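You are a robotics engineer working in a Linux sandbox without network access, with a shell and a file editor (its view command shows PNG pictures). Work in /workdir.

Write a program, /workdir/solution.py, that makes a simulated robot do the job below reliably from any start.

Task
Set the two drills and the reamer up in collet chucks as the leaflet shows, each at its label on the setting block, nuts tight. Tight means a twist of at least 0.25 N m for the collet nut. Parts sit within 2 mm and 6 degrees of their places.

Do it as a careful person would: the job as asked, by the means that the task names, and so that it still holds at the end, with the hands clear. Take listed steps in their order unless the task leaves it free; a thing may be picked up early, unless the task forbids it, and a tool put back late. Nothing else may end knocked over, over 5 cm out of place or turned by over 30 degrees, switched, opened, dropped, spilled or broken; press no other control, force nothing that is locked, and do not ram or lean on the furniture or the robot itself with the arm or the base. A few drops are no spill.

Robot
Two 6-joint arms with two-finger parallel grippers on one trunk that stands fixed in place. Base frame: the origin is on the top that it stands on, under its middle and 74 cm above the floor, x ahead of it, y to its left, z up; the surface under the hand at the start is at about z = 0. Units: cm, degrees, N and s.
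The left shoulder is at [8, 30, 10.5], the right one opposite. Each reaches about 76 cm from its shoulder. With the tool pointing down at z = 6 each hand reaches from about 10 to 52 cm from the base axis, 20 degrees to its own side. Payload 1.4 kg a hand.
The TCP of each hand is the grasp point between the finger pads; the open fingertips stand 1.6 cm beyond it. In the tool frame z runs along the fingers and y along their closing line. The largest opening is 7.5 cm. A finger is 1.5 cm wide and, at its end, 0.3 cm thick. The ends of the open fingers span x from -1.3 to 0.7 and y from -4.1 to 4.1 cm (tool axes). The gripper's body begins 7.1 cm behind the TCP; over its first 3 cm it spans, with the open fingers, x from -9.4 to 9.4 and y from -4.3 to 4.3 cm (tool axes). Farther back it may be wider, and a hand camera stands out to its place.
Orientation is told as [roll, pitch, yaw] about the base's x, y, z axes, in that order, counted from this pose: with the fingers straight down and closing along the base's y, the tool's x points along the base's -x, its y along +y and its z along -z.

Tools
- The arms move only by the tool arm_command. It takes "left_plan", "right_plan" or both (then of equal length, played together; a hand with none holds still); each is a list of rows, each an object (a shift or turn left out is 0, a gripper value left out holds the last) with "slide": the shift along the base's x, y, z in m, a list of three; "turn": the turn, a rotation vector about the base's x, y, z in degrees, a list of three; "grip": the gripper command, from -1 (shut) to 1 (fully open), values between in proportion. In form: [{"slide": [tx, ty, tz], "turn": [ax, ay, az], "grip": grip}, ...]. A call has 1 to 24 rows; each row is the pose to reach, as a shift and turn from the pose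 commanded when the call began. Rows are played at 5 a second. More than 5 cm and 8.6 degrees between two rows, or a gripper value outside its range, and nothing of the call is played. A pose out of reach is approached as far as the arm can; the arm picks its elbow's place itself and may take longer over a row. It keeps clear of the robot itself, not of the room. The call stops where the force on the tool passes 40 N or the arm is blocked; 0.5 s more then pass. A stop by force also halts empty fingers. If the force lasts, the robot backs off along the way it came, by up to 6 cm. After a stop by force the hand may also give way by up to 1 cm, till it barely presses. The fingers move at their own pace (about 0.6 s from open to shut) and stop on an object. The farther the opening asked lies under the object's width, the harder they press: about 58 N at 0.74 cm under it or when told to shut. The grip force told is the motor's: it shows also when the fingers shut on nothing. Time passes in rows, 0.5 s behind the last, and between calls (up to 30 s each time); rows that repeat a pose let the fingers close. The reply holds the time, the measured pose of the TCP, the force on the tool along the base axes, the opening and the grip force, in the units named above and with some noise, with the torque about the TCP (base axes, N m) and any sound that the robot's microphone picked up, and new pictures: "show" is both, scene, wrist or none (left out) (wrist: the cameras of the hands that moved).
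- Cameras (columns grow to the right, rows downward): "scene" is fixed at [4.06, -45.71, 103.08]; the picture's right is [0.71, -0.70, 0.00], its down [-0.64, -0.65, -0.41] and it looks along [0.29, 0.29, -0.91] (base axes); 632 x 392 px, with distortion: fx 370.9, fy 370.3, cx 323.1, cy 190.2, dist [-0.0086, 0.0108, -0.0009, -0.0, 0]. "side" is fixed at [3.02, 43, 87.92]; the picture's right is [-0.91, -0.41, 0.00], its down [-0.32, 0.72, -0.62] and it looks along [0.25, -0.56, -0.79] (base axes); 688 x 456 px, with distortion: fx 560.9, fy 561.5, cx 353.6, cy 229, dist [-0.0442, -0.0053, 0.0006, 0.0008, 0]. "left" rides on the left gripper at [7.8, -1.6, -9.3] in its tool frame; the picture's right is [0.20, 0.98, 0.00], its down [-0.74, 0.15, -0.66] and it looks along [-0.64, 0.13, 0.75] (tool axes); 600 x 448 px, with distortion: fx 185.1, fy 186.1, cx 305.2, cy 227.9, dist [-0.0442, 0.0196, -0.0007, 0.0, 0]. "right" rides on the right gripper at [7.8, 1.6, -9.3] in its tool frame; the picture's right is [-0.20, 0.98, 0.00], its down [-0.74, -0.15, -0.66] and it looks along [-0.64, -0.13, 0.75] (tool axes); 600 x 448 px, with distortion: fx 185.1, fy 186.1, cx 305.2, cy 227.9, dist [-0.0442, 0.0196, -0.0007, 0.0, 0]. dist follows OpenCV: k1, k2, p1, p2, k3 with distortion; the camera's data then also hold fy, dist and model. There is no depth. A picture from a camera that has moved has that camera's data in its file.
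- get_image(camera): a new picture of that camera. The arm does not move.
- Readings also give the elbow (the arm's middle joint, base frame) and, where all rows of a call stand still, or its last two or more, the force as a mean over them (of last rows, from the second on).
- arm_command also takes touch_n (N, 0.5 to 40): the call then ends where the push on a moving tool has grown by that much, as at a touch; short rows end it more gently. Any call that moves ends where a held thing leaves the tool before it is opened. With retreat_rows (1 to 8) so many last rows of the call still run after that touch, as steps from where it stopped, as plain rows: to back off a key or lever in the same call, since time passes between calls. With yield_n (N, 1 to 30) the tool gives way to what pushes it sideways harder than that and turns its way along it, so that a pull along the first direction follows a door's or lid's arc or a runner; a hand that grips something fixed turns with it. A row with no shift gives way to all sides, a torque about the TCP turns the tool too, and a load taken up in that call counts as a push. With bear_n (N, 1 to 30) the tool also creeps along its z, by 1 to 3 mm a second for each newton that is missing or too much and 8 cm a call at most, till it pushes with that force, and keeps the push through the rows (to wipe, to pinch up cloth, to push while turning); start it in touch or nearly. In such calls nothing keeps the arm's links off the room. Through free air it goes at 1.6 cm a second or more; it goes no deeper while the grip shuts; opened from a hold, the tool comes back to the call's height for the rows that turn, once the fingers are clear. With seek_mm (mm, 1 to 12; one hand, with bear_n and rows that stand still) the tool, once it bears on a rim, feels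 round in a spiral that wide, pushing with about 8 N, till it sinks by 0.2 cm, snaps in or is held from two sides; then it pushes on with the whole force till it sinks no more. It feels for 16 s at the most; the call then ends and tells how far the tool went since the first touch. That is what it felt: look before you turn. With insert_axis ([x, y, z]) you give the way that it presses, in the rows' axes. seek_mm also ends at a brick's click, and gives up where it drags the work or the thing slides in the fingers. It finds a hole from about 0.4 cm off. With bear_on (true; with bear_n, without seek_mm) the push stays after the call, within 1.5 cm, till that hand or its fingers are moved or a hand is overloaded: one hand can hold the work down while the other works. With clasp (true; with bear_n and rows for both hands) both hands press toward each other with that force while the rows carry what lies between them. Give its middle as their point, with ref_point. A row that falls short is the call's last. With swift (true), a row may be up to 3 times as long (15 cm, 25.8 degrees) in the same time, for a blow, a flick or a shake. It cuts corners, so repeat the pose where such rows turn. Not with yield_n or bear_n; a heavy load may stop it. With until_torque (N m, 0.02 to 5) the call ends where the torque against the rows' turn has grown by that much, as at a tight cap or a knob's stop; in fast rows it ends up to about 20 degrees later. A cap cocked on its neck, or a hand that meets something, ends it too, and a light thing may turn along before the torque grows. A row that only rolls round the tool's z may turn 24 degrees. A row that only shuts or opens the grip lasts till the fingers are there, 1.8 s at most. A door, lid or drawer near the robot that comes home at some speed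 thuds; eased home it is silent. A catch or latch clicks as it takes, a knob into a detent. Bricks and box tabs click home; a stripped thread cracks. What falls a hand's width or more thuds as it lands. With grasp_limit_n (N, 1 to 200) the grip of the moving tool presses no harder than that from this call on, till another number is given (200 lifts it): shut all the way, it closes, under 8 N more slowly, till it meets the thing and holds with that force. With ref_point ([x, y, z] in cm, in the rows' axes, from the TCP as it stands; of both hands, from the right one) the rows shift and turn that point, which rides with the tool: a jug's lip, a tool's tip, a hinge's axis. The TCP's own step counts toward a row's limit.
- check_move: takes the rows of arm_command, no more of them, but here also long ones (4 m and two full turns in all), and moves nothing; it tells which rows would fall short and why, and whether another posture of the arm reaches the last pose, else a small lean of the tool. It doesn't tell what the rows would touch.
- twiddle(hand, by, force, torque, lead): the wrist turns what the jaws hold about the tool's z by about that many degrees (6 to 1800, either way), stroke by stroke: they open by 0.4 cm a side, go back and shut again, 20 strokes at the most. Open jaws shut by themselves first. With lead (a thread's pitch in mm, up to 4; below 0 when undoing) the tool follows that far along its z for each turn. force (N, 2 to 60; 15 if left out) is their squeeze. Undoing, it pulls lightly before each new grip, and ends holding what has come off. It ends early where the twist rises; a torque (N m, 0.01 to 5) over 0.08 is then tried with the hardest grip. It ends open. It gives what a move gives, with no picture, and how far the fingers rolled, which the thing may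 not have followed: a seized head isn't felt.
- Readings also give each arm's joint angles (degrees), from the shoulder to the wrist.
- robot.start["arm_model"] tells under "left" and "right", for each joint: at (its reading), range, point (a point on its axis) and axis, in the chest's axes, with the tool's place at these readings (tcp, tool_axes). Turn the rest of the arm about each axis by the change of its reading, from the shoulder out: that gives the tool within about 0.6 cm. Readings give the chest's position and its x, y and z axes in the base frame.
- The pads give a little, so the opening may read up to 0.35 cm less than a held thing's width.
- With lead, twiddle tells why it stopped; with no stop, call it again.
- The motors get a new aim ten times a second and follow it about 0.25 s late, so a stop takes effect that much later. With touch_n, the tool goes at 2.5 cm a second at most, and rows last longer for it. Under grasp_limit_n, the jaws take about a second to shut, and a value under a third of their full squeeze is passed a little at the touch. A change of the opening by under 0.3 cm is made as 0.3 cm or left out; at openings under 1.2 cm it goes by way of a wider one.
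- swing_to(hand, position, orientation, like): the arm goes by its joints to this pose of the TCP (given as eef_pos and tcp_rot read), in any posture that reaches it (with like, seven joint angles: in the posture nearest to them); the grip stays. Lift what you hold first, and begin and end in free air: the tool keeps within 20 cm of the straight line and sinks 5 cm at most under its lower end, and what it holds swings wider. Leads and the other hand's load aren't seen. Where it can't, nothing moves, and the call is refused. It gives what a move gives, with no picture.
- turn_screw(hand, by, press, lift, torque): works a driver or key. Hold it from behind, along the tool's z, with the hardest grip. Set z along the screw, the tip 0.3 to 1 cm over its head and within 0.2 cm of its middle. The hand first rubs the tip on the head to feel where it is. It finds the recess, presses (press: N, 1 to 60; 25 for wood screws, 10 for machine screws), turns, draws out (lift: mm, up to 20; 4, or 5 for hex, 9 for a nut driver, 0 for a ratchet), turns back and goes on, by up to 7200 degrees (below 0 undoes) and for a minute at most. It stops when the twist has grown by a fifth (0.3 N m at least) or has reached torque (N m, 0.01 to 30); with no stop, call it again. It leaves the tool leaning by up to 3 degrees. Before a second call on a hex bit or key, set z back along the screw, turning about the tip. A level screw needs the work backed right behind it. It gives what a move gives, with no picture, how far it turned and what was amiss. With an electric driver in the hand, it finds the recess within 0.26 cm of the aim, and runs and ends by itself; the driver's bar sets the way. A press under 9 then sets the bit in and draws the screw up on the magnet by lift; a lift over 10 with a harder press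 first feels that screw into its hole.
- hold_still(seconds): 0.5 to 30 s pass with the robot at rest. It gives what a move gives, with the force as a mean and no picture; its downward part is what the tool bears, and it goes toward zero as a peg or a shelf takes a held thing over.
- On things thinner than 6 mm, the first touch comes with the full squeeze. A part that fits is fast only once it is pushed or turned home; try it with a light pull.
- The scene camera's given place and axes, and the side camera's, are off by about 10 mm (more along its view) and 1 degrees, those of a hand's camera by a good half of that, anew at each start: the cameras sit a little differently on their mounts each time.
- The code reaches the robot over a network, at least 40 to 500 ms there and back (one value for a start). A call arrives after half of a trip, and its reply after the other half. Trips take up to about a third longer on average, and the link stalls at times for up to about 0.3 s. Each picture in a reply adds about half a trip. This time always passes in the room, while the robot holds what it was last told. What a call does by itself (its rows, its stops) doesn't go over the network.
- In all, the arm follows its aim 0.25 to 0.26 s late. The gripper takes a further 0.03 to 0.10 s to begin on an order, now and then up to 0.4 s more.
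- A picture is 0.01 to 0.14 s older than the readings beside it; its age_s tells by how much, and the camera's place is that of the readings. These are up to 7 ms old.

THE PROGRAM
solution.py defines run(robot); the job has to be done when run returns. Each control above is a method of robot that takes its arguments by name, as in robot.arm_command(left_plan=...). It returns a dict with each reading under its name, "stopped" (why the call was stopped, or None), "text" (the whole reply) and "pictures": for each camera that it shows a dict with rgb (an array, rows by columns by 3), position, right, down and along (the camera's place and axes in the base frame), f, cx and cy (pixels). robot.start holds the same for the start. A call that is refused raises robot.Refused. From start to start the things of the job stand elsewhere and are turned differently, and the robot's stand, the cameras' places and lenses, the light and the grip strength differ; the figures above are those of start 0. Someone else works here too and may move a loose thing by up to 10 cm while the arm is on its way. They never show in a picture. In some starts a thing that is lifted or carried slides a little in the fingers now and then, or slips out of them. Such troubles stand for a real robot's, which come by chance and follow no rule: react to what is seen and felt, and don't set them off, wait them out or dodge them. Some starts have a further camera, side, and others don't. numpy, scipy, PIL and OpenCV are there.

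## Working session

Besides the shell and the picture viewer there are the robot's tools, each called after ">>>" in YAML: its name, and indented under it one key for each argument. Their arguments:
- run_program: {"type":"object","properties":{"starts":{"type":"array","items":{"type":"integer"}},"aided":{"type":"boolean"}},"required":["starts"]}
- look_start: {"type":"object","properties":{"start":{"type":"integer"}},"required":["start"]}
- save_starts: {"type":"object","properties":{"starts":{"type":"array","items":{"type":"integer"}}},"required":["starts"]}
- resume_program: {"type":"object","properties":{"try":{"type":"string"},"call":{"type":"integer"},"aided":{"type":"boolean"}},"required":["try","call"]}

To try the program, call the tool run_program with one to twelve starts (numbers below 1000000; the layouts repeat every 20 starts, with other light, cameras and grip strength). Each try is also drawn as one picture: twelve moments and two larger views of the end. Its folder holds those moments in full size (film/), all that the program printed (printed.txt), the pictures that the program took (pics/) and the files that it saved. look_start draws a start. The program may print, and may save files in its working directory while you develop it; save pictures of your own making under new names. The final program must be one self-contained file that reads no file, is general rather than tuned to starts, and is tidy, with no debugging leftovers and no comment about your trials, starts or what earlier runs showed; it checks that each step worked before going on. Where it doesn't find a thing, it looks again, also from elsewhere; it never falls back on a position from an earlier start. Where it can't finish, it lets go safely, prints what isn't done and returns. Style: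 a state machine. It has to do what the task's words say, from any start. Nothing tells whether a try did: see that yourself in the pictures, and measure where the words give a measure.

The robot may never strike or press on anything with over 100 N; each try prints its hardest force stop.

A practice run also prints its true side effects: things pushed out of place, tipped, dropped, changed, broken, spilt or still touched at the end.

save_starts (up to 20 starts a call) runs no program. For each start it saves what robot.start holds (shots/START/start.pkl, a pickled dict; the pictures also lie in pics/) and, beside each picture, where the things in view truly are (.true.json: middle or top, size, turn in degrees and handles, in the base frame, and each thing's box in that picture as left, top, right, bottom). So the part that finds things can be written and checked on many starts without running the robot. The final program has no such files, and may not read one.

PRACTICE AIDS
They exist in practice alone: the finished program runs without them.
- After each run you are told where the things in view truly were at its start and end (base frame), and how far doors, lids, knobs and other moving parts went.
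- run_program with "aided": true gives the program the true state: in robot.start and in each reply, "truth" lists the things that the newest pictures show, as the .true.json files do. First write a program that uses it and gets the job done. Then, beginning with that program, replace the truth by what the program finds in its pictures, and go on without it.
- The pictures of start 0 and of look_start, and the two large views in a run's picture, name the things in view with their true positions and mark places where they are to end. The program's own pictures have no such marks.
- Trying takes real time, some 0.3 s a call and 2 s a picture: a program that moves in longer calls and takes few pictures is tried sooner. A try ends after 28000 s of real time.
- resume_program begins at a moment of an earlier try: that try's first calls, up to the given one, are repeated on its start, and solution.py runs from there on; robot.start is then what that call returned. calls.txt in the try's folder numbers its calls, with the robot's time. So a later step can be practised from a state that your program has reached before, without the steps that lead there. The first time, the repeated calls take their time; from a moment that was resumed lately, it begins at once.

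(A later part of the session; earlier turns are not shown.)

```bash
cd /workdir && cat src/75_scout* src/80_plans*
```

```text
# ---------------------------------------------------------------- finding things in the pictures

def within_reach(places):
    return places[np.min([np.linalg.norm(places - foot(side), axis=1) for side in SIDES.values()], 0) < 64]


def apart(places, place):
    return np.linalg.norm((places - place)[..., :2], axis=-1)


BENCH = within_reach(grid((2, 68), (-92, 70), 0.6))
WIDE_BENCH = grid((14, 74), (-68, 40), 1.2)
FIXTURES = {LEAFLET: 'leaflet', TOOL_STAND: 'tool stand', CHUCK_STAND: 'chuck stand'}


class Scout:
    """One search: the pictures taken for it, the places that hint at a part, and those looked at in vain."""

    def __init__(self, chart, lost_at=None):
        self.chart, self.cell, self.lost_at = chart, chart.cell, lost_at
        self.views, self.overview, self.hints, self.refuted = [], None, [], []
        self.places = within_reach(grid((4, 64), (-86, 62), 2))
        self.coverage = np.zeros(len(self.places))
        self.looks = 0

    def add(self, view):
        self.views = [*self.views[-11:], self.chart.bearings(view)]
        told = Sight(self.cell, view).read(self.places + Z, np.zeros((1, 3)), np.array([RED]))[:, 0, 1]
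        self.coverage += told ** 3

    def uncovered(self, view):
        """The pixels of a picture that show neither an arm nor a known part."""
        others = [thing for thing in self.cell.things if thing not in self.chart.parts]
        return 1 - view.spread(self.cell.hidden(view.camera, view.ends(), others), 7)

    def compare(self, view):
        """Take hints from what has changed in the fixed camera's picture since the last search."""
        self.add(view)
        self.overview = view
        if not self.chart.overview:
            return
        earlier, free = self.chart.overview
        free = free * self.uncovered(view)
        change = np.log((view.blurred(0.9) + 8) / (earlier.blurred(0.9) + 8)) * free[..., None]
        self.review(view, np.linalg.norm(change, axis=2) > 0.3)
        change = np.linalg.norm(change - cv2.GaussianBlur(change, (0, 0), 6), axis=2) * free
        change = cv2.GaussianBlur(np.clip(change - 0.1, 0, 0.3), (0, 0), 3)
        spots = BENCH + np.outer(self.chart.ground(BENCH) + 1, Z)
        strength = sample(change, view.pixels(view.camera.pose.local(spots)))
        while strength.max() > 0.012 and len(self.hints) < 5:
            self.hints.append(spots[strength.argmax()])
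            strength[apart(spots, self.hints[-1]) < 6] = 0

    def review(self, view, changed):
        """Forget a stand that has been moved, and what stood in it."""
        for stand in [thing for thing in self.chart.fixed.values() if thing.shape in (TOOL_STAND, CHUCK_STAND)]:
            points = view.camera.pose.local(stand.pose @ stand.shape.skin[:, :3])
            if sample(changed.astype(np.float32), view.pixels(points)).mean() > 0.25:
                for part in self.chart.loose:
                    if stand.shape.solids[-1].distance(stand.pose.local(part.pose.p)) < 0.5:
                        self.chart.forget(part)
                self.chart.forget(stand)
                self.lost_at = None

    def conclude(self):
        for view in self.cell.recall([self.overview]):
            self.chart.overview = view, self.uncovered(view)

    def sights(self, views):
        return [Sight(self.cell, view) for view in self.cell.recall(views)]

    def remeasure(self):
        for view in self.cell.recall(self.views):
            self.chart.bearings(view)

    def next_spot(self):
        """The part of the bench most worth a further look."""
        self.looks += 1
        centre, reach = (self.lost_at, 12) if self.lost_at is not None else (vec(28, -10, 0), 40)
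        want = np.exp(-1.5 * self.coverage - apart(self.places, centre) / reach) * (self.chart.ground(self.places) < 1)
        gaps = apart(self.places[:, None], self.places)
        best = (np.exp(-(gaps / 8) ** 2) @ want * np.sqrt(want)).argmax()
        self.coverage += 0.5 * np.exp(-(gaps[best] / 6) ** 2)
        return self.places[best]

    def find_fixtures(self):
        cell, fixed = self.cell, self.chart.fixed
        if BLOCK not in fixed:
            found = [(*best, view) for view in cell.recall(self.views)
                     for best in search([Sight(cell, view)], BLOCK, BENCH)]
            score, pose, view = max(found, key=lambda item: item[0], default=(0, None, None))
            if score < 0.45:
                return
            fixed[BLOCK] = cell.add('block', BLOCK, pose, spread_of((1.5, 1.5, 0.02), (0.02, 0.02, 3)))
            self.views.insert(0, self.views.pop(self.views.index(view)))
            self.remeasure()
        known = len(fixed)
        for shape, name in FIXTURES.items():
            for score, pose in search(self.sights(self.views), shape, WIDE_BENCH) if shape not in fixed else ():
                if score > 0.5:
                    fixed[shape] = cell.add(name, shape, pose, spread_of((0.8, 0.8, 0.02), (0.02, 0.02, 3)))
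                if score > 0.5 and shape is LEAFLET:
                    cell.add('wall', WALL, Pose(pose @ vec(0, 9.65, 0), fixed[BLOCK].pose.R), np.zeros(6))
        if len(fixed) > known:
            self.remeasure()

    def find_tools(self):
        """Tell the tools in their stand apart by their colours."""
        parts = [part for part in self.chart.missing if part.shape in TOOLS]
        holes = [hole for hole in self.chart.holes(TOOLS[0])
                 if all(norm(part.pose.p - hole) > 1 for part in self.chart.loose)]
        if parts and holes and self.lost_at is None:
            sights = self.sights(self.views)
            scores = np.array([likeness(sights, part.shape, np.eye(3), np.array(holes)) for part in parts])
            for i, j in zip(*linear_sum_assignment(-scores)):
                self.chart.admit(parts[i], Pose(holes[j]))

    def fresh(self, places):
        return np.min([apart(places, place) for place in [vec(999, 0, 0), *self.refuted]], 0) > 3

    def find_parts(self):
        """Enter the parts that plainly stand upright. Gives the likeliest place for another, or None."""
        self.find_tools()
        leads = [(0.3, hint) for hint in self.hints]
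        for kind in dict.fromkeys(part.kind for part in self.chart.missing):
            parts = [part for part in self.chart.missing if part.kind is kind]
            for score, pose in search(self.sights(self.views), kind.shape, BENCH[self.fresh(BENCH)], len(parts) + 2):
                if parts and score > kind.least and pose.axis[2] > 0.99 and self.lost_at is None \
                        and kind not in TOOL_KINDS:
                    self.chart.admit(parts.pop(), pose)
                elif parts and score > kind.least * max(0.8 - 0.08 * self.looks, 0.3):
                    leads.append((min(score / kind.least, 1.5), pose @ kind.shape.centre))
        if self.lost_at is not None:
            below = self.lost_at * (1, 1, 0)
            leads.append((0.7, below + Z * (self.chart.ground(below[None])[0] + 1)))
            leads = [(worth + 1.2 * any(apart(hint, place) < 5 for hint in self.hints) - apart(below, place) / 40, place)
                     for worth, place in leads]
        leads = [lead for lead in leads if self.chart.missing and self.fresh(lead[1])]
        return max(leads, key=lambda lead: lead[0])[1] if leads else None

    def resting(self, shape, place):
        """For each way that a shape can be turned, the places near a spot where it would stay so."""
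        ground = self.chart.ground(grid((-12, 12), (-12, 12), 0.25) + place).reshape(97, 97)
        props = cv2.dilate(ground, np.ones((5, 5)))
        shifts = grid((-3.6, 3.6), (-3.6, 3.6), 0.3)
        points = np.vstack([shape.corners, shape.cloud[::len(shape.cloud) // 80 + 1]]) - shape.centre
        turns = [about(Z, yaw) @ rest.pose.R for rest in RESTS[shape]
                 for yaw in range(0, rest.yaws.stop, max(rest.yaws.step // 2, 1))]
        for R in turns:
            yield R, place * (1, 1, 0) + shifts - Z * (points @ R[2]).min() - R @ shape.centre
        if not ground[16:-16, 16:-16].any():
            return
        ways = [way for way in sphere(1500) if 0 < way[2] < 0.9] if shape in TOOLS else sphere(300)
        for R in turns + [turning(Z, way) for way in ways]:
            cloud = points @ R.T
            cells = tuple(np.rint((shifts[:, None, :2] + cloud[:, :2] + 12) / 0.25).astype(int).T[::-1])
            heights, under = (ground[cells].T - cloud[:, 2]).max(1), props[cells].T
            touching = heights[:, None] + cloud[:, 2] - under < 0.12
            borne = (touching @ (cloud @ ring(1, 0, 8)[:, :3].T > -0.35)).all(1) & (touching * under).any(1)
            if borne.any():
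                yield R, place * (1, 1, 0) + shifts[borne] + np.outer(heights[borne], Z) - R @ shape.centre

    def guesses(self, sights, part, place):
        """The likeliest poses of a part near a place: at rest on something, propped up, or in a hole."""
        shape, found = part.shape, []
        holes = self.chart.holes(shape) + [seat.pose().p for seat in self.chart.seats(part.kind)]
        options = [(np.eye(3), hole[None]) for hole in holes if norm((hole - place)[:2]) < 5]
        for R, places in options + list(self.resting(shape, place)):
            scores = agreement(sights, shape, R, places)
            pose = Pose(places[scores.argmax()], R)
            found.append((scores.max() + 0.1 * at_rest(shape, pose), pose))
        chosen = []
        for _, pose in sorted(found, key=lambda item: -item[0]):
            alike = [other for other in chosen if abs(other.axis[2] - pose.axis[2]) < 0.2]
            if len(chosen) < 7 and len(alike) < 3 and all(angle(pose.axis, other.axis) > 14 for other in alike):
                chosen.append(pose)
        return chosen

    def fit(self, part, guess, views):
        self.chart.admit(part, guess)
        for view in self.cell.recall(views):
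            self.cell.measure(view, part, 0.2)

    def rating(self, part, guess, views, sights):
        """By how much a part, fitted to all the views from a guess, passes for being there."""
        with self.cell.kalman.supposing():
            self.fit(part, guess, views)
            fits = [fit for view in self.cell.recall(views) if (fit := self.cell.align(view, part)[0])]
            support = sum(fit.support * fit.length for fit in fits) / (sum(fit.length for fit in fits) + 40)
            rating = support + agreement(sights, part.shape, part.pose.R, part.pose.p[None])[0] / 2
        self.chart.forget(part)
        return rating + 0.08 * at_rest(part.shape, guess) - part.kind.sure

    def examine(self, place, views):
        """Which missing part the views show best near a place: its rating, the part and its rough pose."""
        sights = self.sights(views)
        parts = {part.kind: part for part in self.chart.missing}.values()
        guesses = [(part, pose @ Pose(R=about(Z, spin))) for part in parts
                   for pose in self.guesses(sights, part, place) for spin in part.spins]
        return max(((self.rating(*guess, views, sights), *guess) for guess in guesses), key=lambda item: item[0])

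    def accept(self, part, guess, views):
        self.fit(part, guess, views)
        for view in self.cell.recall(views):
            self.chart.read_flutes(view, part)
        self.hints = [hint for hint in self.hints if apart(hint, part.centre) > 6]
        for seat in self.chart.seats(part.kind):
            if seat.holds(part):
                self.chart.settle(part, seat)


# ---------------------------------------------------------------- choosing how to take and place a part

PITCHES = (8, 15, 25, 35, 45, 53, 60, 75, 90, 105, 118, 128, 140, 155, 170, -15, -35, -50, -60, -75, -90, -110, -130)
STAND_OFF, LEAST_GAP = 5.5, 0.3
STROKE_OPENING = NUT_HOLD.width + 1.2


@cache
def adjusted(shape, hold, pitch, hand):
    """A hold, moved along the part until the fingers miss the rest of it; None if they never do."""
    for rise in (0, 0.3, 0.6, 0.9):
        moved = replace(hold, height=hold.height + rise)
        clouds = [moved.grasp(azimuth, pitch).local(shape.cloud) for azimuth in (0, 45, 90)]
        if hand.gaps(np.vstack(clouds), hold.opening - (1.2 if hold.width < 4.3 else 0.8)).min() > 0.28:
            return moved
    return None


def backed(tool, distance):
    return tool.shifted(-tool.axis * distance)


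def crowding(room, tools, width):
    """A cost for how near some tool poses bring an arm to other things."""
    gap = min(room.gap(room.arm.linkage.joints_for(tool), width) for tool in tools)
    return np.inf if gap < LEAST_GAP else max(0.7 / gap - 0.35, 0)


def cheapest(options):
    """Of (first cost, functions for further costs, item), the least total cost and its item."""
    best = np.inf, None
    for cost, further, item in sorted(options, key=lambda option: option[0]):
        for each in further:
            cost += each() if cost < best[0] else 0
        if cost < best[0]:
            best = cost, item
    return best


@dataclass
class Transfer:
    """One arm takes a part with a grasp and sets it down in a seat."""
    arm: Arm
    part: Part
    hold: Hold
    grasp: Pose
    seat: Seat
    planned: Pose
    spin: float = 0.0

    def taking(self):
        """The grasp follows the part's place and axis, but not its spin."""
        pose = self.part.pose
        return Pose(pose.p, turning(self.planned.axis, pose.axis) @ self.planned.R) @ self.grasp

    def placing(self, lift):
        return self.seat.pose(self.spin, lift) @ self.part.placement.inverse

    def misfit(self):
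        """How far the part is beside its seat, how far above it, and how much it leans."""
        seat, pose = self.seat.pose(self.spin), self.part.pose
        return norm((pose.p - seat.p)[:2]), (pose.p - seat.p)[2], angle(pose.axis, seat.axis)


class Planner:
    """Chooses arms, grasps, resting places and viewpoints, shunning the tool poses that have failed."""

    def __init__(self, chart):
        self.chart, self.cell = chart, chart.cell
        self.shunned = []

    def strain(self, arm, tools):
        """A cost for how near some tool poses bring an arm to its limits."""
        postures = [arm.linkage.joints_for(tool) for tool in tools]
        least = min(map(slack, postures))
        if least < 2.5:
            return np.inf
        shun = sum(2 * np.exp(-norm(np.divide(tools[0].gap(other), (4, 25))) ** 2) for other in self.shunned)
        return 3 / least + 0.5 * (postures[0][5] / 100) ** 2 + 0.5 * ((postures[0][4] - 90) / 50) ** 2 + shun

    def lift_for(self, kind, pose):
        """How far a part has to rise to be free of its hole and of the bench."""
        if any(norm(hole - pose.p) < 1 for hole in self.chart.holes(kind.shape)):
            return 5.2 if kind is CHUCK_KIND else 4.2
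        return 2.5

    def grasps(self, shape, hold, pose, hand):
        """The grasps that come from above, each no deeper than the bench allows."""
        first = bearing(-pose.R[2]) if abs(pose.axis[2]) < 0.95 else 0
        tips = hand.extremes(hold.opening)[0]
        for azimuth, pitch in itertools.product(first + np.arange(0, 360, 15), PITCHES):
            tool = pose @ hold.grasp(azimuth, pitch)
            if tool.axis[2] < -0.45 and abs(tool.R[2, 1]) < 0.55:
                depth = round(hold.depth + max(0.15 - (tool @ tips)[:, 2].min(), 0) / -tool.axis[2], 1)
                fitted = depth < 1.55 and adjusted(shape, replace(hold, depth=depth), pitch, hand)
                if fitted:
                    yield fitted, azimuth, pitch

    def placing(self, room, seat, grasp, hold):
        """The least cost of setting down a part that is grasped so, and the spin for it."""
        options = []
        for spin in seat.spins:
            low, high = (seat.pose(spin, lift) @ grasp for lift in (0, seat.entry + 1.5))
            tools = [low, high, backed(low, 3.5)]
            options.append((self.strain(room.arm, tools), [partial(crowding, room, tools, hold.opening)], spin))
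        return cheapest(options)

    def room_at(self, arm, part, seat):
        return Room(arm, [part, *self.chart.stack(seat.station)], alone=True)

    def direct(self, part, pose, seat):
        """The least cost of bringing a part from a pose to a seat in one go, and the way to do it."""
        kind, options = part.kind, []
        lift = self.lift_for(kind, pose)

        @cache
        def placing(room, hold, azimuth, pitch):
            return self.placing(room, seat, hold.grasp(azimuth, pitch), hold)[0]

        for arm in self.cell.arms:
            here, there = Room(arm, [part], alone=True), self.room_at(arm, part, seat)
            for basic in kind.holds[:1] if seat.carrier else kind.holds:
                for hold, azimuth, pitch in self.grasps(kind.shape, basic, pose, arm.hand.shape):
                    grasp = hold.grasp(azimuth, pitch)
                    tool = pose @ grasp
                    tools = [tool, backed(tool, 2.5), backed(tool, STAND_OFF), tool.shifted(Z * lift)]
                    slant = abs(pitch - 10) if seat.carrier else angle(tool.axis, -Z)
                    cost = self.strain(arm, tools) + min(slant / 35, 1.5) ** 2 + abs(tool.R[2, 1]) * (pose.axis[2] < 0.9)
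                    further = (partial(placing, there, hold, azimuth if len(seat.spins) < 3 else 0, pitch),
                               partial(crowding, here, tools, hold.opening))
                    options.append((cost, further, Transfer(arm, part, hold, grasp, seat, pose)))
        return cheapest(options)

    def free_spots(self, part, near):
        """Some free spots in the middle of the bench, the roomiest and nearest first."""
        spots = grid((18, 44), (-50, 26), 4)
        free = np.minimum(Room(self.cell.right, [part], alone=True).tree.query(spots + 2 * Z)[0], 11)
        order = np.argsort(np.linalg.norm(spots - near, axis=1) / 8 - free)
        chosen = []
        for spot in spots[order][free[order] > 6.5]:
            if len(chosen) < 6 and all(norm(spot - other) > 9 for other in chosen):
                chosen.append(spot)
        return chosen

    def rests(self, part, leans=(0,)):
        """Seats on the bench: upright, then lying, with the upper end raised by each of the leans."""
        shape = part.shape
        spots = self.free_spots(part, (part.centre + self.chart.block.centre) / 2)
        if shape is NUT or shape in COLLETS:
            yield from (Seat(Pose(spot)) for spot in spots)
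        lying = next(rest.pose.R for rest in RESTS[shape] if abs(rest.pose.axis[2]) < 0.5)
        for lean, spot, heading in itertools.product(leans, spots, range(0, 360, 45)):
            R = about(Z, heading) @ about(X, -lean) @ lying
            reach = shape.corners @ R.T
            yield Seat(Pose(spot - (R @ shape.centre) * (1, 1, 0) - Z * reach[:, 2].min(), R))

    def relay(self, part, seats):
        """A first leg to a rest from which the part can be brought to one of the seats."""
        best = np.inf, None
        for rest in self.rests(part):
            second = min(self.direct(part, rest.pose(spin), seat)[0] for seat in seats for spin in [0])
            if second < best[0]:
                first, transfer = self.direct(part, part.pose, rest)
                best = min(best, (first + second, transfer), key=lambda option: option[0])
                if best[0] < 4.5:
                    break
        return best[1]

    def transfer(self, kind):
        """The next move toward setting in a part of this kind, or None."""
        seats, parts = self.chart.seats(kind), [part for part in self.chart.loose if part.kind is kind]
        for seat in seats:
            _, transfer = cheapest((cost, (), transfer) for cost, transfer in
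                                   (self.direct(part, part.pose, seat) for part in parts))
            if transfer:
                return transfer
        return next(filter(None, (self.relay(part, seats[:1]) for part in parts)), None)

    def spin(self, move):
        """The best spin in which to set down the part as it now lies in the fingers, or None."""
        room = self.room_at(move.arm, move.part, move.seat)
        room.load = None
        return self.placing(room, move.seat, move.part.placement.inverse, move.hold)[1]

    def aside(self, move):
        """A move that puts the part in hand down on the bench, or None."""
        moves = (replace(move, seat=rest) for rest in self.rests(move.part, (0, 15, 30, 45, 60, 90)))
        return next((each for each in moves if self.spin(each) is not None), None)

    def stroke(self, nut):
        """The arm, the pitch and the first and last azimuth of the widest stroke for turning a nut."""
        options = []
        for arm in self.cell.arms:
            room = Room(arm, self.chart.stack(nut.station), alone=True)
            azimuths = bearing(nut.centre - foot(arm.side)) + np.arange(-100, 101, 10)
            for pitch in (0, 8, 15, 25, 35, 45):
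                span = []
                for azimuth in azimuths:
                    tool = Pose(nut.pose.p) @ NUT_HOLD.grasp(azimuth, pitch)
                    tools = [tool.shifted(Z * 0.3), tool.shifted(-0.7 * Z)]
                    free = self.strain(arm, tools) < 1.6 and crowding(room, tools, STROKE_OPENING) < 0.6
                    span = span[-15:] + [azimuth] if free else []
                    if len(span) > 3:
                        options.append((len(span) - pitch / 6, arm, pitch, span[-1], span[0]))
        return max(options, key=lambda option: option[0])[1:] if options else None

    def vantage(self, point, distance, eyes):
        """An arm and a tool pose from which to see a point, unlike the earlier eyes if that can be."""
        around = point + ring(2, 0.5, 6)[:, :3]
        options = []

        def covered(eye):
            return 3 * self.cell.behind_things(eye, around).mean()

        for arm in self.cell.arms:
            room = Room(arm, alone=True)
            for azimuth, pitch, more in itertools.product(range(0, 360, 20), (0, 15, 30, 45, 60), (0, 4, 10, 20)):
                tool = Pose(point) @ Hold(0, distance + more, 0).grasp(azimuth, pitch)
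                eye = tool @ arm.camera.placement.p
                alike = sum(max(1 - angle(eye - point, other - point) / 45, 0) for other in eyes)
                cost = self.strain(arm, [tool]) + 3 * alike + pitch / 40 + more / 8 if tool.p[2] > 11.5 else np.inf
                options.append((cost, [partial(covered, eye), partial(crowding, room, [tool], 7.5)], (arm, tool)))
        return cheapest(options)[1]
```

```bash
cd /workdir && cat src/90_job* dev/job.py dev/rec.py dev/build.sh dev/brief.sh
```

```text
# ---------------------------------------------------------------- the job, as a state machine

class State(Enum):
    SURVEY, SEARCH, INSPECT, CHOOSE, APPROACH, GRASP, CARRY, INSERT, RELEASE, TIGHTEN, RECOVER, FINISH = range(12)


LOOKOUTS = {'right': (-55, -5, 40), 'left': (10, -30, -65)}
THREAD_PITCH, TIGHT_TORQUE, MOST_TURN = 0.15, 0.5, 2400
MOST_LOOKS, MOST_SETBACKS = 18, 10


class Job:
    """Each state is a method that does one step, checks it, and names the next state."""

    def __init__(self, robot):
        self.robot, self.cell = robot, Cell(robot)
        self.chart = Chart(self.cell)
        self.planner, self.scout = Planner(self.chart), Scout(self.chart)
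        self.move = self.lead = None
        self.setbacks = self.setbacks_in_hand = 0
        self.state = State.SURVEY

    def run(self):
        while self.state:
            self.step()

    def step(self):
        try:
            self.state = getattr(self, self.state.name.lower())()
        except (Setback, self.robot.Refused) as trouble:
            print(f'{self.state.name.lower()}: {trouble}')
            self.setbacks += 1
            self.state = State.RECOVER if self.state is not State.FINISH else None

    def make_way(self, arm):
        for other in self.cell.arms:
            if other is not arm:
                park(other)

    def lose(self, part, why):
        """Give up the belief about where a part is, and have it searched for near its last place."""
        self.scout = Scout(self.chart, part.centre)
        self.chart.forget(part)
        raise Setback(f'the {part.name} {why}')

    # ------------------------------------------------------------ looking for things

    def survey(self):
        cell = self.cell
        for arm in cell.arms:
            self.scout.add(cell.picture(arm.name))
        for arm in (cell.right, cell.left):
            for heading in LOOKOUTS[arm.name]:
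                opening = 7.5 if heading == LOOKOUTS[arm.name][0] else 0
                travel(arm, facing_out(arm.side, heading, 24, 21, 12), opening, show='wrist')
                self.scout.add(cell.picture(arm.name))
            park(arm)
        self.scout.add(cell.picture('scene'))
        return State.SEARCH

    def peer_at(self, point, distance, eyes=()):
        """Take a picture of a point for the search. Gives the place it was taken from."""
        vantage = self.planner.vantage(point, distance, eyes)
        if not vantage:
            return point + Z
        arm, tool = vantage
        self.planner.shunned.append(tool)
        self.make_way(arm)
        travel(arm, tool, 7.5, show='wrist')
        self.scout.add(self.cell.picture(arm.name))
        return arm.camera.pose.p

    def search(self):
        scout, chart = self.scout, self.chart
        scout.find_fixtures()
        self.lead = scout.find_parts() if chart.block else None
        if self.lead and len(scout.refuted) < MOST_LOOKS:
            return State.INSPECT
        if not chart.missing or scout.looks >= MOST_LOOKS:
            return State.CHOOSE if chart.block else State.FINISH
        self.peer_at(scout.next_spot(), 16)
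        return State.SEARCH

    def inspect(self):
        part, place = self.lead
        self.peer_at(place, 9, [self.peer_at(place, 9)])
        self.scout.examine(part, place)
        return State.SEARCH

    # ------------------------------------------------------------ moving a part

    def choose(self):
        chart = self.chart
        self.move, self.setbacks_in_hand = None, 0
        if any(part.kind is NUT_KIND and part.station is not None and not part.tight for part in chart.parts):
            return State.TIGHTEN
        level = min(len(chart.stack(station)) for station in range(3))
        if level == len(STEPS):
            return State.FINISH
        kinds = [kind for kind in dict.fromkeys(STEPS[level]) if chart.seats(kind)]
        for kind in sorted(kinds, key=lambda kind: chart.seats(kind)[0].pose().p[1]):
            self.move = self.planner.transfer(kind)
            if self.move:
                return State.APPROACH
        self.scout = Scout(chart)
        self.setbacks += 3
        raise Setback(f'no {kinds[0].name} is within reach')

    def see_part(self):
        move = self.move
        if not self.chart.recognise(self.chart.look(move.arm), move.part):
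            self.lose(move.part, 'is not where it was')

    def approach(self):
        move = self.move
        self.make_way(move.arm)
        travel(move.arm, backed(move.taking(), STAND_OFF), move.hold.opening + 0.3, show='wrist')
        self.see_part()
        distance, degrees = move.planned.gap(move.part.pose)
        return State.GRASP if distance < 1 and degrees < 8 else State.CHOOSE

    def grasp(self):
        move = self.move
        arm, part, hold = move.arm, move.part, move.hold
        arm.glide(backed(move.taking(), 2.5), opening=hold.opening, show='wrist')
        self.see_part()
        for _ in range(3):
            arm.glide(move.taking(), 0.6, touch_n=10)
            if arm.pose.gap(move.taking())[0] < 0.25:
                break
        if arm.pose.gap(move.taking())[0] > 0.45:
            raise Setback(f'the hand does not get to the {part.name}')
        lift = self.planner.lift_for(part.kind, part.pose)
        arm.grip(0)
        if not hold.fits(arm.width):
            self.lose(part, 'is not between the fingers')
        held = arm.pose.inverse @ part.pose
        held = held.shifted(-Y * (held @ (Z * hold.height))[1])
        part.put(held, doubt(part.shape, held.R, 0.1, 1, 2, Z * hold.height), arm.linkage)
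        arm.held, part.hold = part, hold
        arm.glide(arm.pose.shifted(Z * lift), 1.5, show='wrist')
        self.see_load()
        return State.CARRY

    def slide(self, size=1.0):
        """How the part may have moved in the fingers."""
        part = self.move.part
        return doubt(part.shape, part.placement.R, (0.3 * size, 0.03, 0.5 * size), (0.5, 6 * size, 0.5), 3,
                     Z * part.hold.height)

    def see_load(self, hidden=False):
        """Measure the seat, and how the part lies in the fingers; it may be hidden once it is in."""
        move, part = self.move, self.move.part
        view = self.chart.look(move.arm)
        for below in self.chart.stack(move.seat.station):
            if norm(below.centre - move.arm.pose.p) < 20:
                self.cell.measure(view, below, 0.45)
        if hidden:
            self.cell.measure(view, part, 0.45)
        elif not any(self.cell.track(view, part, self.slide(size), least, part.spins)
                     for size, least in ((1, 0.5), (3, 0.45), (1, 0.3))):
            raise Setback(f'the {part.name} cannot be made out between the fingers')

    def carry(self):
        move = self.move
        move.spin = self.planner.spin(move)
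        if move.spin is None:
            raise Setback(f'the {move.part.name} cannot be set down as it is held')
        travel(move.arm, move.placing(move.seat.entry + 1.5), show='wrist')
        if move.seat.carrier:
            self.see_load()
        return State.INSERT

    def lowest(self):
        """How far above its seat the part has to be let go, for the fingers to stay clear."""
        move = self.move
        room = Room(move.arm)
        return next((lift for lift in np.arange(0, move.seat.entry, 0.1) if move.seat.carrier is None
                     or room.hand_gap(move.placing(lift), move.arm.width + 0.2) > 0.25), move.seat.entry)

    def line_up(self, nudge):
        """Hover just above the seat until the pictures show the part in line with it."""
        move = self.move
        for lift in (0.8, 0.4, 0.3, 0.3):
            move.arm.glide(move.placing(move.seat.entry + lift).shifted(nudge), 0.6, show='wrist')
            self.see_load()
            if lift < 0.5 and move.misfit()[0] < 0.1 + norm(nudge):
                break

    def lower(self, nudge):
        """Lower the part until it is down or something stops it; whether it is down."""
        move = self.move
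        entry, lowest = move.seat.entry, self.lowest()
        lifts = [*np.arange(entry + 0.1, entry - 0.6, -0.2), *np.arange(entry - 0.9, lowest, -0.45)]
        lifts = [lift for lift in lifts if lift > lowest] + [lowest if lowest else -0.3] * 2
        for _ in range(3):
            before = move.misfit()[1]
            goals = [move.placing(lift).shifted(nudge) for lift in lifts if lift < before]
            move.arm.play(move.arm.postures(goals or [move.arm.pose]), touch_n=7, show='wrist')
            self.see_load(hidden=True)
            if move.misfit()[1] < lowest + 0.35:
                return True
            if before - move.misfit()[1] < 0.25:
                break
        return False

    def feel_rim(self):
        """A tool stopped by the collet's face tells the height of its foot, which one camera cannot."""
        move, kalman = self.move, self.cell.kalman
        x, y, _ = move.part.pose.p
        kalman.loosen(move.part.slot, self.slide())
        kalman.observe(vec(0, 0, 1, y, -x, 0) @ (move.part.jacobian() - move.seat.carrier.jacobian()),
                       move.seat.entry - 0.05 - move.misfit()[1], 0.06)
        self.see_load(hidden=True)

    def insert(self):
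        move = self.move
        if not move.seat.carrier:
            move.arm.glide(move.placing(-0.4), 0.4, touch_n=6)
            return State.RELEASE
        for attempt in range(6):
            nudge = about(Z, attempt * 137) @ X * 0.08 * np.sqrt(max(attempt - 1, 0))
            self.line_up(nudge)
            if self.lower(nudge):
                return State.RELEASE
            if move.part.shape in TOOLS:
                if move.misfit()[1] < move.seat.entry - 2:
                    return State.RELEASE
                self.feel_rim()
            if move.part.shape is CHUCK:
                move.spin += (-1) ** attempt * 2 * attempt
        raise Setback(f'the {move.part.name} does not go in')

    def release(self):
        move = self.move
        arm, part, seat = move.arm, move.part, move.seat
        arm.held = None
        if seat.carrier:
            self.chart.settle(part, seat)
        else:
            self.chart.admit(part, seat.pose(move.spin))
        arm.grip(move.hold.opening)
        arm.glide(backed(arm.pose, 3.5), 1.5, show='wrist')
        if not seat.carrier:
            self.see_part()
            return State.CHOOSE
        leeway = doubt(part.shape, part.placement.R, (0.15, 0.15, 0.5), 3)
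        fit = self.cell.track(self.chart.look(arm), part, leeway, 0.35)
        _, above, lean = move.misfit()
        if not fit or above > (1.2 if part.shape in TOOLS else 0.5) or lean > 6:
            self.lose(part, 'does not sit in its place')
        self.chart.settle(part, seat)
        self.setbacks, self.planner.shunned = 0, []
        return State.CHOOSE

    # ------------------------------------------------------------ tightening

    def tighten(self):
        nut = next(part for part in self.chart.parts if part.kind is NUT_KIND and part.station is not None
                   and not part.tight)
        chuck, plan = nut.carrier, self.planner.stroke(nut)
        if not plan:
            raise Setback('neither arm can turn the nut')
        arm, pitch, first, last = plan

        def tool(azimuth):
            return Pose(chuck.pose @ (Z * nut.placement.p[2])) @ NUT_HOLD.grasp(azimuth, pitch)

        def heading():
            return (first + last) / 2 + wrap(bearing(-arm.pose.R[:, 0]) - (first + last) / 2)

        def swing(end):
            count = int(abs(end - heading()) / 7.8) + 1
            return arm.postures(map(tool, [*np.linspace(heading(), end, count + 1)[1:], end]))

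        def turn(end, opening, rests, **options):
            start = heading()
            reply = arm.play([arm.linkage.q] * rests + swing(end), opening, 0.3, **options)
            nut.placement = nut.placement.shifted(-Z * (start - heading()) / 360 * THREAD_PITCH)
            if not NUT_HOLD.fits(arm.width):
                raise Setback('the fingers did not close on the nut')
            return start - heading(), reply['stopped']

        self.make_way(arm)
        middle = (first + last) / 2
        travel(arm, backed(tool(middle), 3.5), STROKE_OPENING + 0.6, show='wrist')
        self.cell.measure(self.chart.look(arm), chuck, 0.4)
        arm.glide(tool(middle), 1.0, opening=STROKE_OPENING)
        turned = 0
        while turned < MOST_TURN:
            arm.play([arm.linkage.q] + swing(first), STROKE_OPENING, 0.3)
            degrees, stopped = turn(last, NUT_HOLD.width - 0.35, 2, until_torque=0.3)
            turned += degrees
            while stopped and heading() > last - 3:
                turned += turn(heading() - 3, 0, 2)[0]
                nut.tight = arm.torque[2] > TIGHT_TORQUE
                if nut.tight:
                    arm.grip(STROKE_OPENING + 0.6)
                    arm.glide(backed(arm.pose, 3.5), 1.5, show='wrist')
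                    return State.CHOOSE
        raise Setback('the nut does not come tight')

    # ------------------------------------------------------------ when something goes wrong

    def recover(self):
        move = self.move
        if self.setbacks > MOST_SETBACKS + 4:
            return State.FINISH
        if move and move.arm.held and move.hold.fits(move.arm.width):
            return self.recover_in_hand()
        if move:
            self.move = None
            if move.arm.held:
                self.scout = Scout(self.chart, move.part.centre)
                self.chart.forget(move.part)
                move.arm.held = None
            elif move.part in self.chart.loose:
                self.planner.shunned.append(move.taking())
        for arm in self.cell.arms:
            if Room(arm, alone=True).gap(arm.linkage.q, arm.width) < 1:
                arm.grip(min(arm.width + 1.5, 7.5))
                arm.glide(backed(arm.pose, 3), 1.5)
        if self.setbacks > MOST_SETBACKS:
            return State.FINISH
        if not self.chart.missing:
            return State.CHOOSE
        self.cell.take(self.robot.hold_still(seconds=2))
        if move:
            self.scout.add(self.cell.picture(move.arm.name))
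        return State.SEARCH

    def recover_in_hand(self):
        """Try another way to the seat; failing that, put the part down to take it anew."""
        move = self.move
        self.setbacks_in_hand += 1
        if move.spin is not None:
            self.planner.shunned.append(move.placing(0))
        if Room(move.arm, alone=True).gap(move.arm.linkage.q, move.arm.width) < 0.5:
            move.arm.glide(move.arm.pose.shifted(Z * np.clip(move.seat.entry + 1 - move.misfit()[1], 1, 9)), 1.0)
        if self.setbacks_in_hand > 1 or self.setbacks > MOST_SETBACKS:
            self.move = self.planner.aside(move) or move
        return State.CARRY

    def finish(self):
        for station, colour in enumerate(('red', 'blue', 'yellow')):
            stack = self.chart.stack(station)
            undone = [f'no {step[station].name} is set in' for step in STEPS[len(stack):]]
            if undone or not stack[-1].tight:
                print(f'Not done at the {colour} label:', ', '.join(undone) or 'the nut is not tight')
        for arm in self.cell.arms:
            park(arm)


def run(robot):
    Job(robot).run()
RESUME=None; LIMIT=None
def _wrap(cls,name,after):
    f=getattr(cls,name)
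    def g(self,*a,**k):
        out=f(self,*a,**k); after(self,out,*a,**k); return out
    setattr(cls,name,g)
def _fit(f): return 'sup %.2f len %d off %.1f'%(f.support,f.length,norm(f.offset)) if f else 'NOFIT'
_wrap(Cell,'track',lambda s,o,view,thing,*a,**k: note('  track',desc(thing),_fit(o)))
_wrap(Job,'see_load',lambda s,o,*a,**k: note('  load',np.round(s.move.misfit(),2) if s.move.spin is not None else '', 'F',s.move.arm.force,'w',s.move.arm.width))
_wrap(Chart,'resemblance',lambda s,o,view,part: note('  resemblance',part.name,o))
_wrap(Chart,'forget',lambda s,o,thing: note('  forget',thing.name))
_wrap(Scout,'examine',lambda s,o,part,place: note('  examine',part.name,place,o,desc(part)))
_wrap(Job,'peer_at',lambda s,o,point,*a,**k: note('  peer',point,'from',o))
def _moved(s,o,*a,**k):
    if k.get('touch_n') or k.get('until_torque') and o['stopped'] or k.get('bear_n'): st(s,'  play')
_wrap(Arm,'play',_moved)
_wrap(Arm,'grip',lambda s,o,*a,**k: st(s,'  grip'))
_print=print
def print(*a,**k):
    if 'file' not in k: note('!!',*a)
    _print(*a,**k)
def main(r):
    if r.start['time']>1:
        job=restore(r,*RESUME); job.robot=job.cell.robot=r; job.cell.take(r.start)
    else: job=Job(r)
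    while job.state:
        checkpoint(job); s=job.state; t=time.process_time()
        note('==',s.name,'t=%.0f'%last()['time'],'cpu=%.0f'%t)
        job.step()
        if s.name in('SURVEY','SEARCH') and job.state is not State.SEARCH:
            for th in job.cell.things[1:]: note('   ',desc(th))
        if s is State.CHOOSE and job.state is State.APPROACH:
            m=job.move; note('   plan',m.arm.name,desc(m.part),'->',m.seat.station,'pitch %.0f'%np.degrees(np.arctan2(-m.grasp.R[2,0],-m.grasp.R[2,2])),'tilt %.0f'%angle(m.taking().axis,-Z))
        save_log()
        if LIMIT and LIMIT(job): break
    import resource; note('END t=%.0f cpu=%.0f rss=%d'%(last()['time'],time.process_time(),resource.getrusage(0).ru_maxrss/1000))
import pickle, traceback, os, glob, time
LOG=[]; BASE=[0]
_out=open('notes.txt','w')
np.set_printoptions(precision=2, suppress=True, linewidth=250)
def callno(): return len(LOG)-1+BASE[0]
def note(*a):
    print('[%d]'%callno(),*[round(float(x),2) if isinstance(x,(float,np.floating)) else x for x in a],file=_out,flush=True)
def _strip(o):
    o=dict(o)
    if o.get('pictures'): o['pictures']={c:{k:v for k,v in p.items() if k!='rgb'} for c,p in o['pictures'].items()}
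    return o
class Rec:
    def __init__(self, robot):
        self._r = robot; LOG.append(('start', {}, _strip(robot.start))); self.start = robot.start; self.Refused = robot.Refused
    def __getattr__(self, name):
        f = getattr(self._r, name)
        def call(**kw):
            try: out = f(**kw)
            except self.Refused as e:
                LOG.append((name,kw,{'refused':str(e)})); note('REFUSED',e); raise
            LOG.append((name, kw, _strip(out)))
            if out.get('stopped'): note('   stopped:',out['stopped'][:90])
            if 'heard' in out.get('text',''): note('   ',[l for l in out['text'].split('\n') if 'heard' in l])
            return out
        return call
def _consts():
    c={}
    for n,v in list(globals().items()):
        if n.isupper() and isinstance(v,(Shape,Kind)): c[n]=v
        if n.isupper() and isinstance(v,list) and v and isinstance(v[0],(Shape,Kind)): c.update({n+str(i):x for i,x in enumerate(v)})
    for n,v in list(c.items()):
        for i,h in enumerate(getattr(v,'holds',())): c[n+'.hold%d'%i]=h
    c.update({n:v for n,v in globals().items() if isinstance(v,type) and v.__module__==Pose.__module__})
    c.update({'State.'+s.name:s for s in State})
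    return c
def checkpoint(obj):
    ids={id(v):n for n,v in _consts().items()}
    class P(pickle.Pickler):
        def persistent_id(s,o):
            if isinstance(o,Rec): return 'robot'
            if isinstance(o,View): return 'view'
            return ids.get(id(o))
    os.makedirs('ck',exist_ok=True)
    with open('ck/%d.pkl'%callno(),'wb') as f: P(f).dump(obj)
def restore(r,run,call):
    c=_consts(); c['robot']=r; c['view']=None; BASE[0]=call
    class U(pickle.Unpickler):
        def persistent_load(s,n): return c[n]
    return U(open(glob.glob('/workdir/runs/%s/ck/%d.pkl'%(run,call))[0],'rb')).load()
def save_log():
    pickle.dump([('skip',{},{})]*BASE[0]+LOG, open('log.pkl', 'wb'))
def last(): return [o for n,k,o in LOG[-4:] if 'time' in o and 'right_width' in o][-1]
def st(arm,tag=''):
    o=last(); note(tag,'p',arm.pose.p,'w',arm.width,'F',arm.force,'T',arm.torque)
def truth(name,near):
    T=next((o['truth'] for n,k,o in LOG[::-1] if o.get('truth')),[])
    ts=[t for t in T if t['name']==name]
    if ts:
        t=min(ts,key=lambda t:norm(near-t['centre'])); return 'true-est %s yaw %s tilt %s'%(np.array(t['centre'])-near,t['yaw'],t['tilt'])
    return ''
def desc(part):
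    return '%s %s yaw %.1f tilt %.1f %s'%(part.name,part.centre,bearing(part.pose.R[:,0]),angle(part.pose.axis,Z),truth('collet '+part.name if part.name in('chuck','nut') else part.name,part.centre))
def run(robot):
    r = Rec(robot)
    try: main(r)
    except Exception: traceback.print_exc(); traceback.print_exc(file=_out)
    finally: save_log(); _out.close()
#!/bin/bash
# build.sh job.py ['python line' ...] -> solution.py with recorder ; build.sh final -> clean
cd /workdir
if [ "$1" = final ]; then cat src/*.py > solution.py; else cat src/*.py dev/rec.py dev/$1 > solution.py; shift; for l in "$@"; do echo "$l" >> solution.py; done; fi
python3 -m py_compile solution.py
#!/bin/bash
# brief.sh RUN [from to] : compact notes
awk -v a=${2:-0} -v b=${3:-99999} '{n=substr($1,2,length($1)-2)+0} n>=a&&n<=b' /workdir/runs/$1/notes.txt | grep -v '^\[[0-9]*\]     [a-z]' | sed -e 's/  */ /g' -e 's/true-est/T/' -e 's/\[ /[/g' -e 's/ \]/]/g' -e 's/stopped in row/row/' -e 's/ cpu=[0-9]*$//' | cut -c1-${W:-150}
```

```bash
cd /workdir && ls runs | tail -22 && cat dev/drops.py dev/replay.py dev/p2.py && for r in runs/017_*; do echo $r; grep -c . $r/notes.txt; grep '!!\|END' $r/notes.txt | cut -c1-120 | head -8; done
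```

```text
014_start31
015_start23
015_start26
015_start29
015_start31
015_start36
015_start4
016_start36
017_start0
017_start1
017_start13
017_start17
017_start2
017_start5
018_start12
018_start14
018_start18
018_start19
018_start24
018_start3
018_start6
018_start9
exec(open('/workdir/dev/replay.py').read())
import re
def cases():
    out=[]
    for s in (3,6,12,14,18,19):
        run='018_start%d'%s
        for l in open('/workdir/runs/%s/notes.txt'%run):
            m=re.match(r'\[(\d+)\] DROP (\d+) .* from \[(.*?)\]',l)
            if m: d=int(m[1]); frm=np.array(m[3].split(),float)
            m=re.match(r'\[(\d+)\] SEEN (\d+) (.*) \[(.*)\] (\S+) (\S+)',l)
            if m: out.append(dict(run=run,drop=d,frm=frm,call=int(m[1]),i=int(m[2]),name=m[3],c=np.array(eval(m[4])),yaw=float(m[5]),tilt=float(m[6])))
    return out
def case_views(c,first=None,upto=None):
    """job at the SEEN checkpoint with scout.views rebuilt from the log"""
    job,rp=at(c['run'],upto or c['call']); L=rp.L; cell=job.cell; views=[]
    now=cell.posture
    for i in range(c['drop']-1,(upto or c['call'])+1):
        o=L[i][2]
        if o.get('pictures'):
            j=i
            while 'left_eef_pos' not in L[j][2]: j-=1
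            cell.take(dict(L[j][2],pictures=None)); cell.take(dict(o)); v=list(cell.views.values())[0]
            job.chart.bearings(v); views.append(v)
    job.scout.views=views
    return job
def crop(job,view,point,r,n=150):
    p=view.camera.pose.local(point); uv=view.pixels(p); h=int(r*view.focal[0]/p[2])
    im=np.clip(view.image*1.3,0,255).astype(np.uint8)[:,:,::-1]
    x,y=uv.astype(int)
    im=cv2.copyMakeBorder(im,400,400,400,400,0)[y+400-h:y+400+h,x+400-h:x+400+h]
    return cv2.resize(im,(n,n),interpolation=cv2.INTER_CUBIC)
# offline replay of a logged run from a checkpoint
exec(open('/workdir/dev/lib.py').read())
os.makedirs('/tmp/rp',exist_ok=True); os.chdir('/tmp/rp')
exec(open('/workdir/dev/rec.py').read())
_out=sys.stdout
class Stop(Exception): pass
class Replay:
    class Refused(Exception): pass
    def __init__(s,run,call): s.L=load(run); s.i=call; s.start=s.L[call][2]; s.until=10**9
    def __getattr__(s,name):
        def call(**kw):
            s.i+=1
            if s.i>s.until or s.i>=len(s.L): raise Stop()
            n,k,o=s.L[s.i]
            if n!=name: raise Stop('diverged at %d: %s vs %s'%(s.i,name,n))
            return o
        return call
def at(run,call):
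    LOG.clear(); rp=Replay(run,call); r=Rec(rp)
    job=restore(r,run,call); job.robot=job.cell.robot=r; job.cell.take(r.start); return job,rp
def cks(run): return sorted(int(os.path.basename(f)[:-4]) for f in glob.glob('/workdir/runs/%s/ck/*.pkl'%run))
def seen(run,call):
    """job at the last checkpoint before the call, with the arms and picture of that call (no measurements)"""
    job,rp=at(run,max(c for c in cks(run) if c<call))
    for i in range(rp.i+1,call+1):
        if 'time' in rp.L[i][2]: job.cell.take(dict(rp.L[i][2],pictures=rp.L[i][2].get('pictures') if i==call else None)); LOG.append(rp.L[i])
    return job
def out(ims,cols): sheet(ims,cols,'/workdir/v/o.png')
exec(open('/workdir/dev/lib.py').read())
W=pickle.load(open('/workdir/dev/worlds.pkl','rb'))
def build(n):
    st=pickle.load(open(f'/workdir/shots/{n}/start.pkl','rb')); job=Job(Fake(st)); ch=job.chart; cell=job.cell
    for name,p,R in W[n]:
        if name in ('block','chuck stand','drill stand','leaflet'): ch.fixed[SHAPES.get(name,BLOCK)]=cell.add(name,SHAPES.get(name,BLOCK),Pose(p,R),np.zeros(6))
        else:
            part=[q for q in ch.parts if q.shape is SHAPES[name] and q not in cell.things][0]; part.put(Pose(p,R),np.zeros(6)); cell.things.append(part)
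    return job
def describe(m):
    arm=m.arm; a=m.taking(); q=arm.linkage.joints_for(a); pl=m.job.planner
    m.part.put(m.grasp.inverse,np.zeros(6),arm.linkage); arm.held=m.part; m.spin=pl.spin(m)
    b=m.placing(0); q2=arm.linkage.joints_for(b)
    pitch=np.degrees(np.arctan2(-m.grasp.R[2,0],-m.grasp.R[2,2]))
    arm.held=None; m.part.put(m.seat.pose(m.spin),np.zeros(6)); m.part.station=m.seat.station
    if m.seat.carrier: m.part.put(m.seat.carrier.pose.inverse@m.part.pose,np.zeros(6),m.seat.carrier)
    return '%s%s %s%.0f(%.0f,%.0f)'%(m.part.name[:2]+('F' if m.hold.width==4.6 else ''),'R' if m.seat.station is None else m.seat.station,arm.name[0],pitch,slack(q),slack(q2))
if __name__=='__main__':
  for n in map(int,sys.argv[1:]):
    job=build(n); out=[]; t0=time.time()
    for i in range(int(os.environ.get("N",22))):
        try: s=job.choose()
        except Setback as e: out.append('FAIL '+str(e)); break
        if s is State.FINISH: break
        if s is State.TIGHTEN:
            job.nut=[q for q in job.chart.parts if q.kind is NUT_KIND and q.station is not None and not q.tight][0]; p=job.planner.stroke(job.nut); out.append('T(%s%d,%d)'%(p[0].name[0],p[1],p[2]-p[3]) if p else 'TFAIL'); job.nut.tight=True
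        else: job.move.job=job; out.append(describe(job.move))
    print(n,'%.0fs'%(time.time()-t0),' '.join(out),flush=True)
runs/017_start0
1161
[348] !! grasp: the chuck has slipped out of the fingers
[473] END t=1501 cpu=437 rss=572
runs/017_start1
454
[142] !! approach: no free way for the right arm
[157] !! choose: no reamer is within reach
[159] !! choose: no reamer is within reach
[159] !! choose: no reamer is within reach
[159] !! Not done at the red label: no nut is set in
[159] !! Not done at the blue label: no nut is set in
[159] !! Not done at the yellow label: no reamer is set in, no nut is set in
[160] END t=701 cpu=200 rss=522
runs/017_start13
464
[15] !! grasp: the right arm cannot reach along its way
[41] !! approach: the chuck is not where it was
[62] !! carry: row 1 steps farther than a row can; nothing moved
[75] !! insert: the chuck has slipped out of the fingers
[113] !! carry: the chuck cannot be set down as it is held
runs/017_start17
684
[96] !! grasp: the reamer is not where it was
[101] !! grasp: the reamer is not where it was
[106] !! grasp: the reamer is not where it was
[111] !! grasp: the reamer is not where it was
[118] !! grasp: the reamer is not where it was
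[120] !! approach: no free way for the right arm
[123] !! approach: the reamer is not where it was
[194] !! insert: the spot drill does not go in
runs/017_start2
300
[14] !! inspect: the left arm was stopped on its way: stopped in row 15 (left hand): the arm was blocked (forearm on som
[16] !! inspect: the left arm was stopped on its way: stopped in row 3 (left hand): the arm was blocked (forearm on some
[18] !! inspect: the left arm was stopped on its way: stopped in row 6 (left hand): the arm was blocked; the commanded p
[20] !! inspect: the left arm was stopped on its way: stopped in row 4 (left hand): the arm was blocked; the commanded p
[22] !! inspect: the left arm was stopped on its way: stopped in row 3 (left hand): the arm was blocked (forearm on some
[26] !! inspect: row 1 steps farther than a row can; nothing moved
[30] !! inspect: row 1 steps farther than a row can; nothing moved
[36] !! inspect: row 1 steps farther than a row can; nothing moved
runs/017_start5
1417
[52] !! carry: the chuck has slipped out of the fingers
[109] !! grasp: the hand does not get to the chuck
[117] !! grasp: the hand does not get to the chuck
[125] !! insert: the right arm cannot reach along its way
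[125] !! carry: the chuck cannot be set down as it is held
[137] !! carry: row 1 steps farther than a row can; nothing moved
[160] !! carry: the small collet has slipped out of the fingers
[248] !! grasp: the hand does not get to the large collet
```

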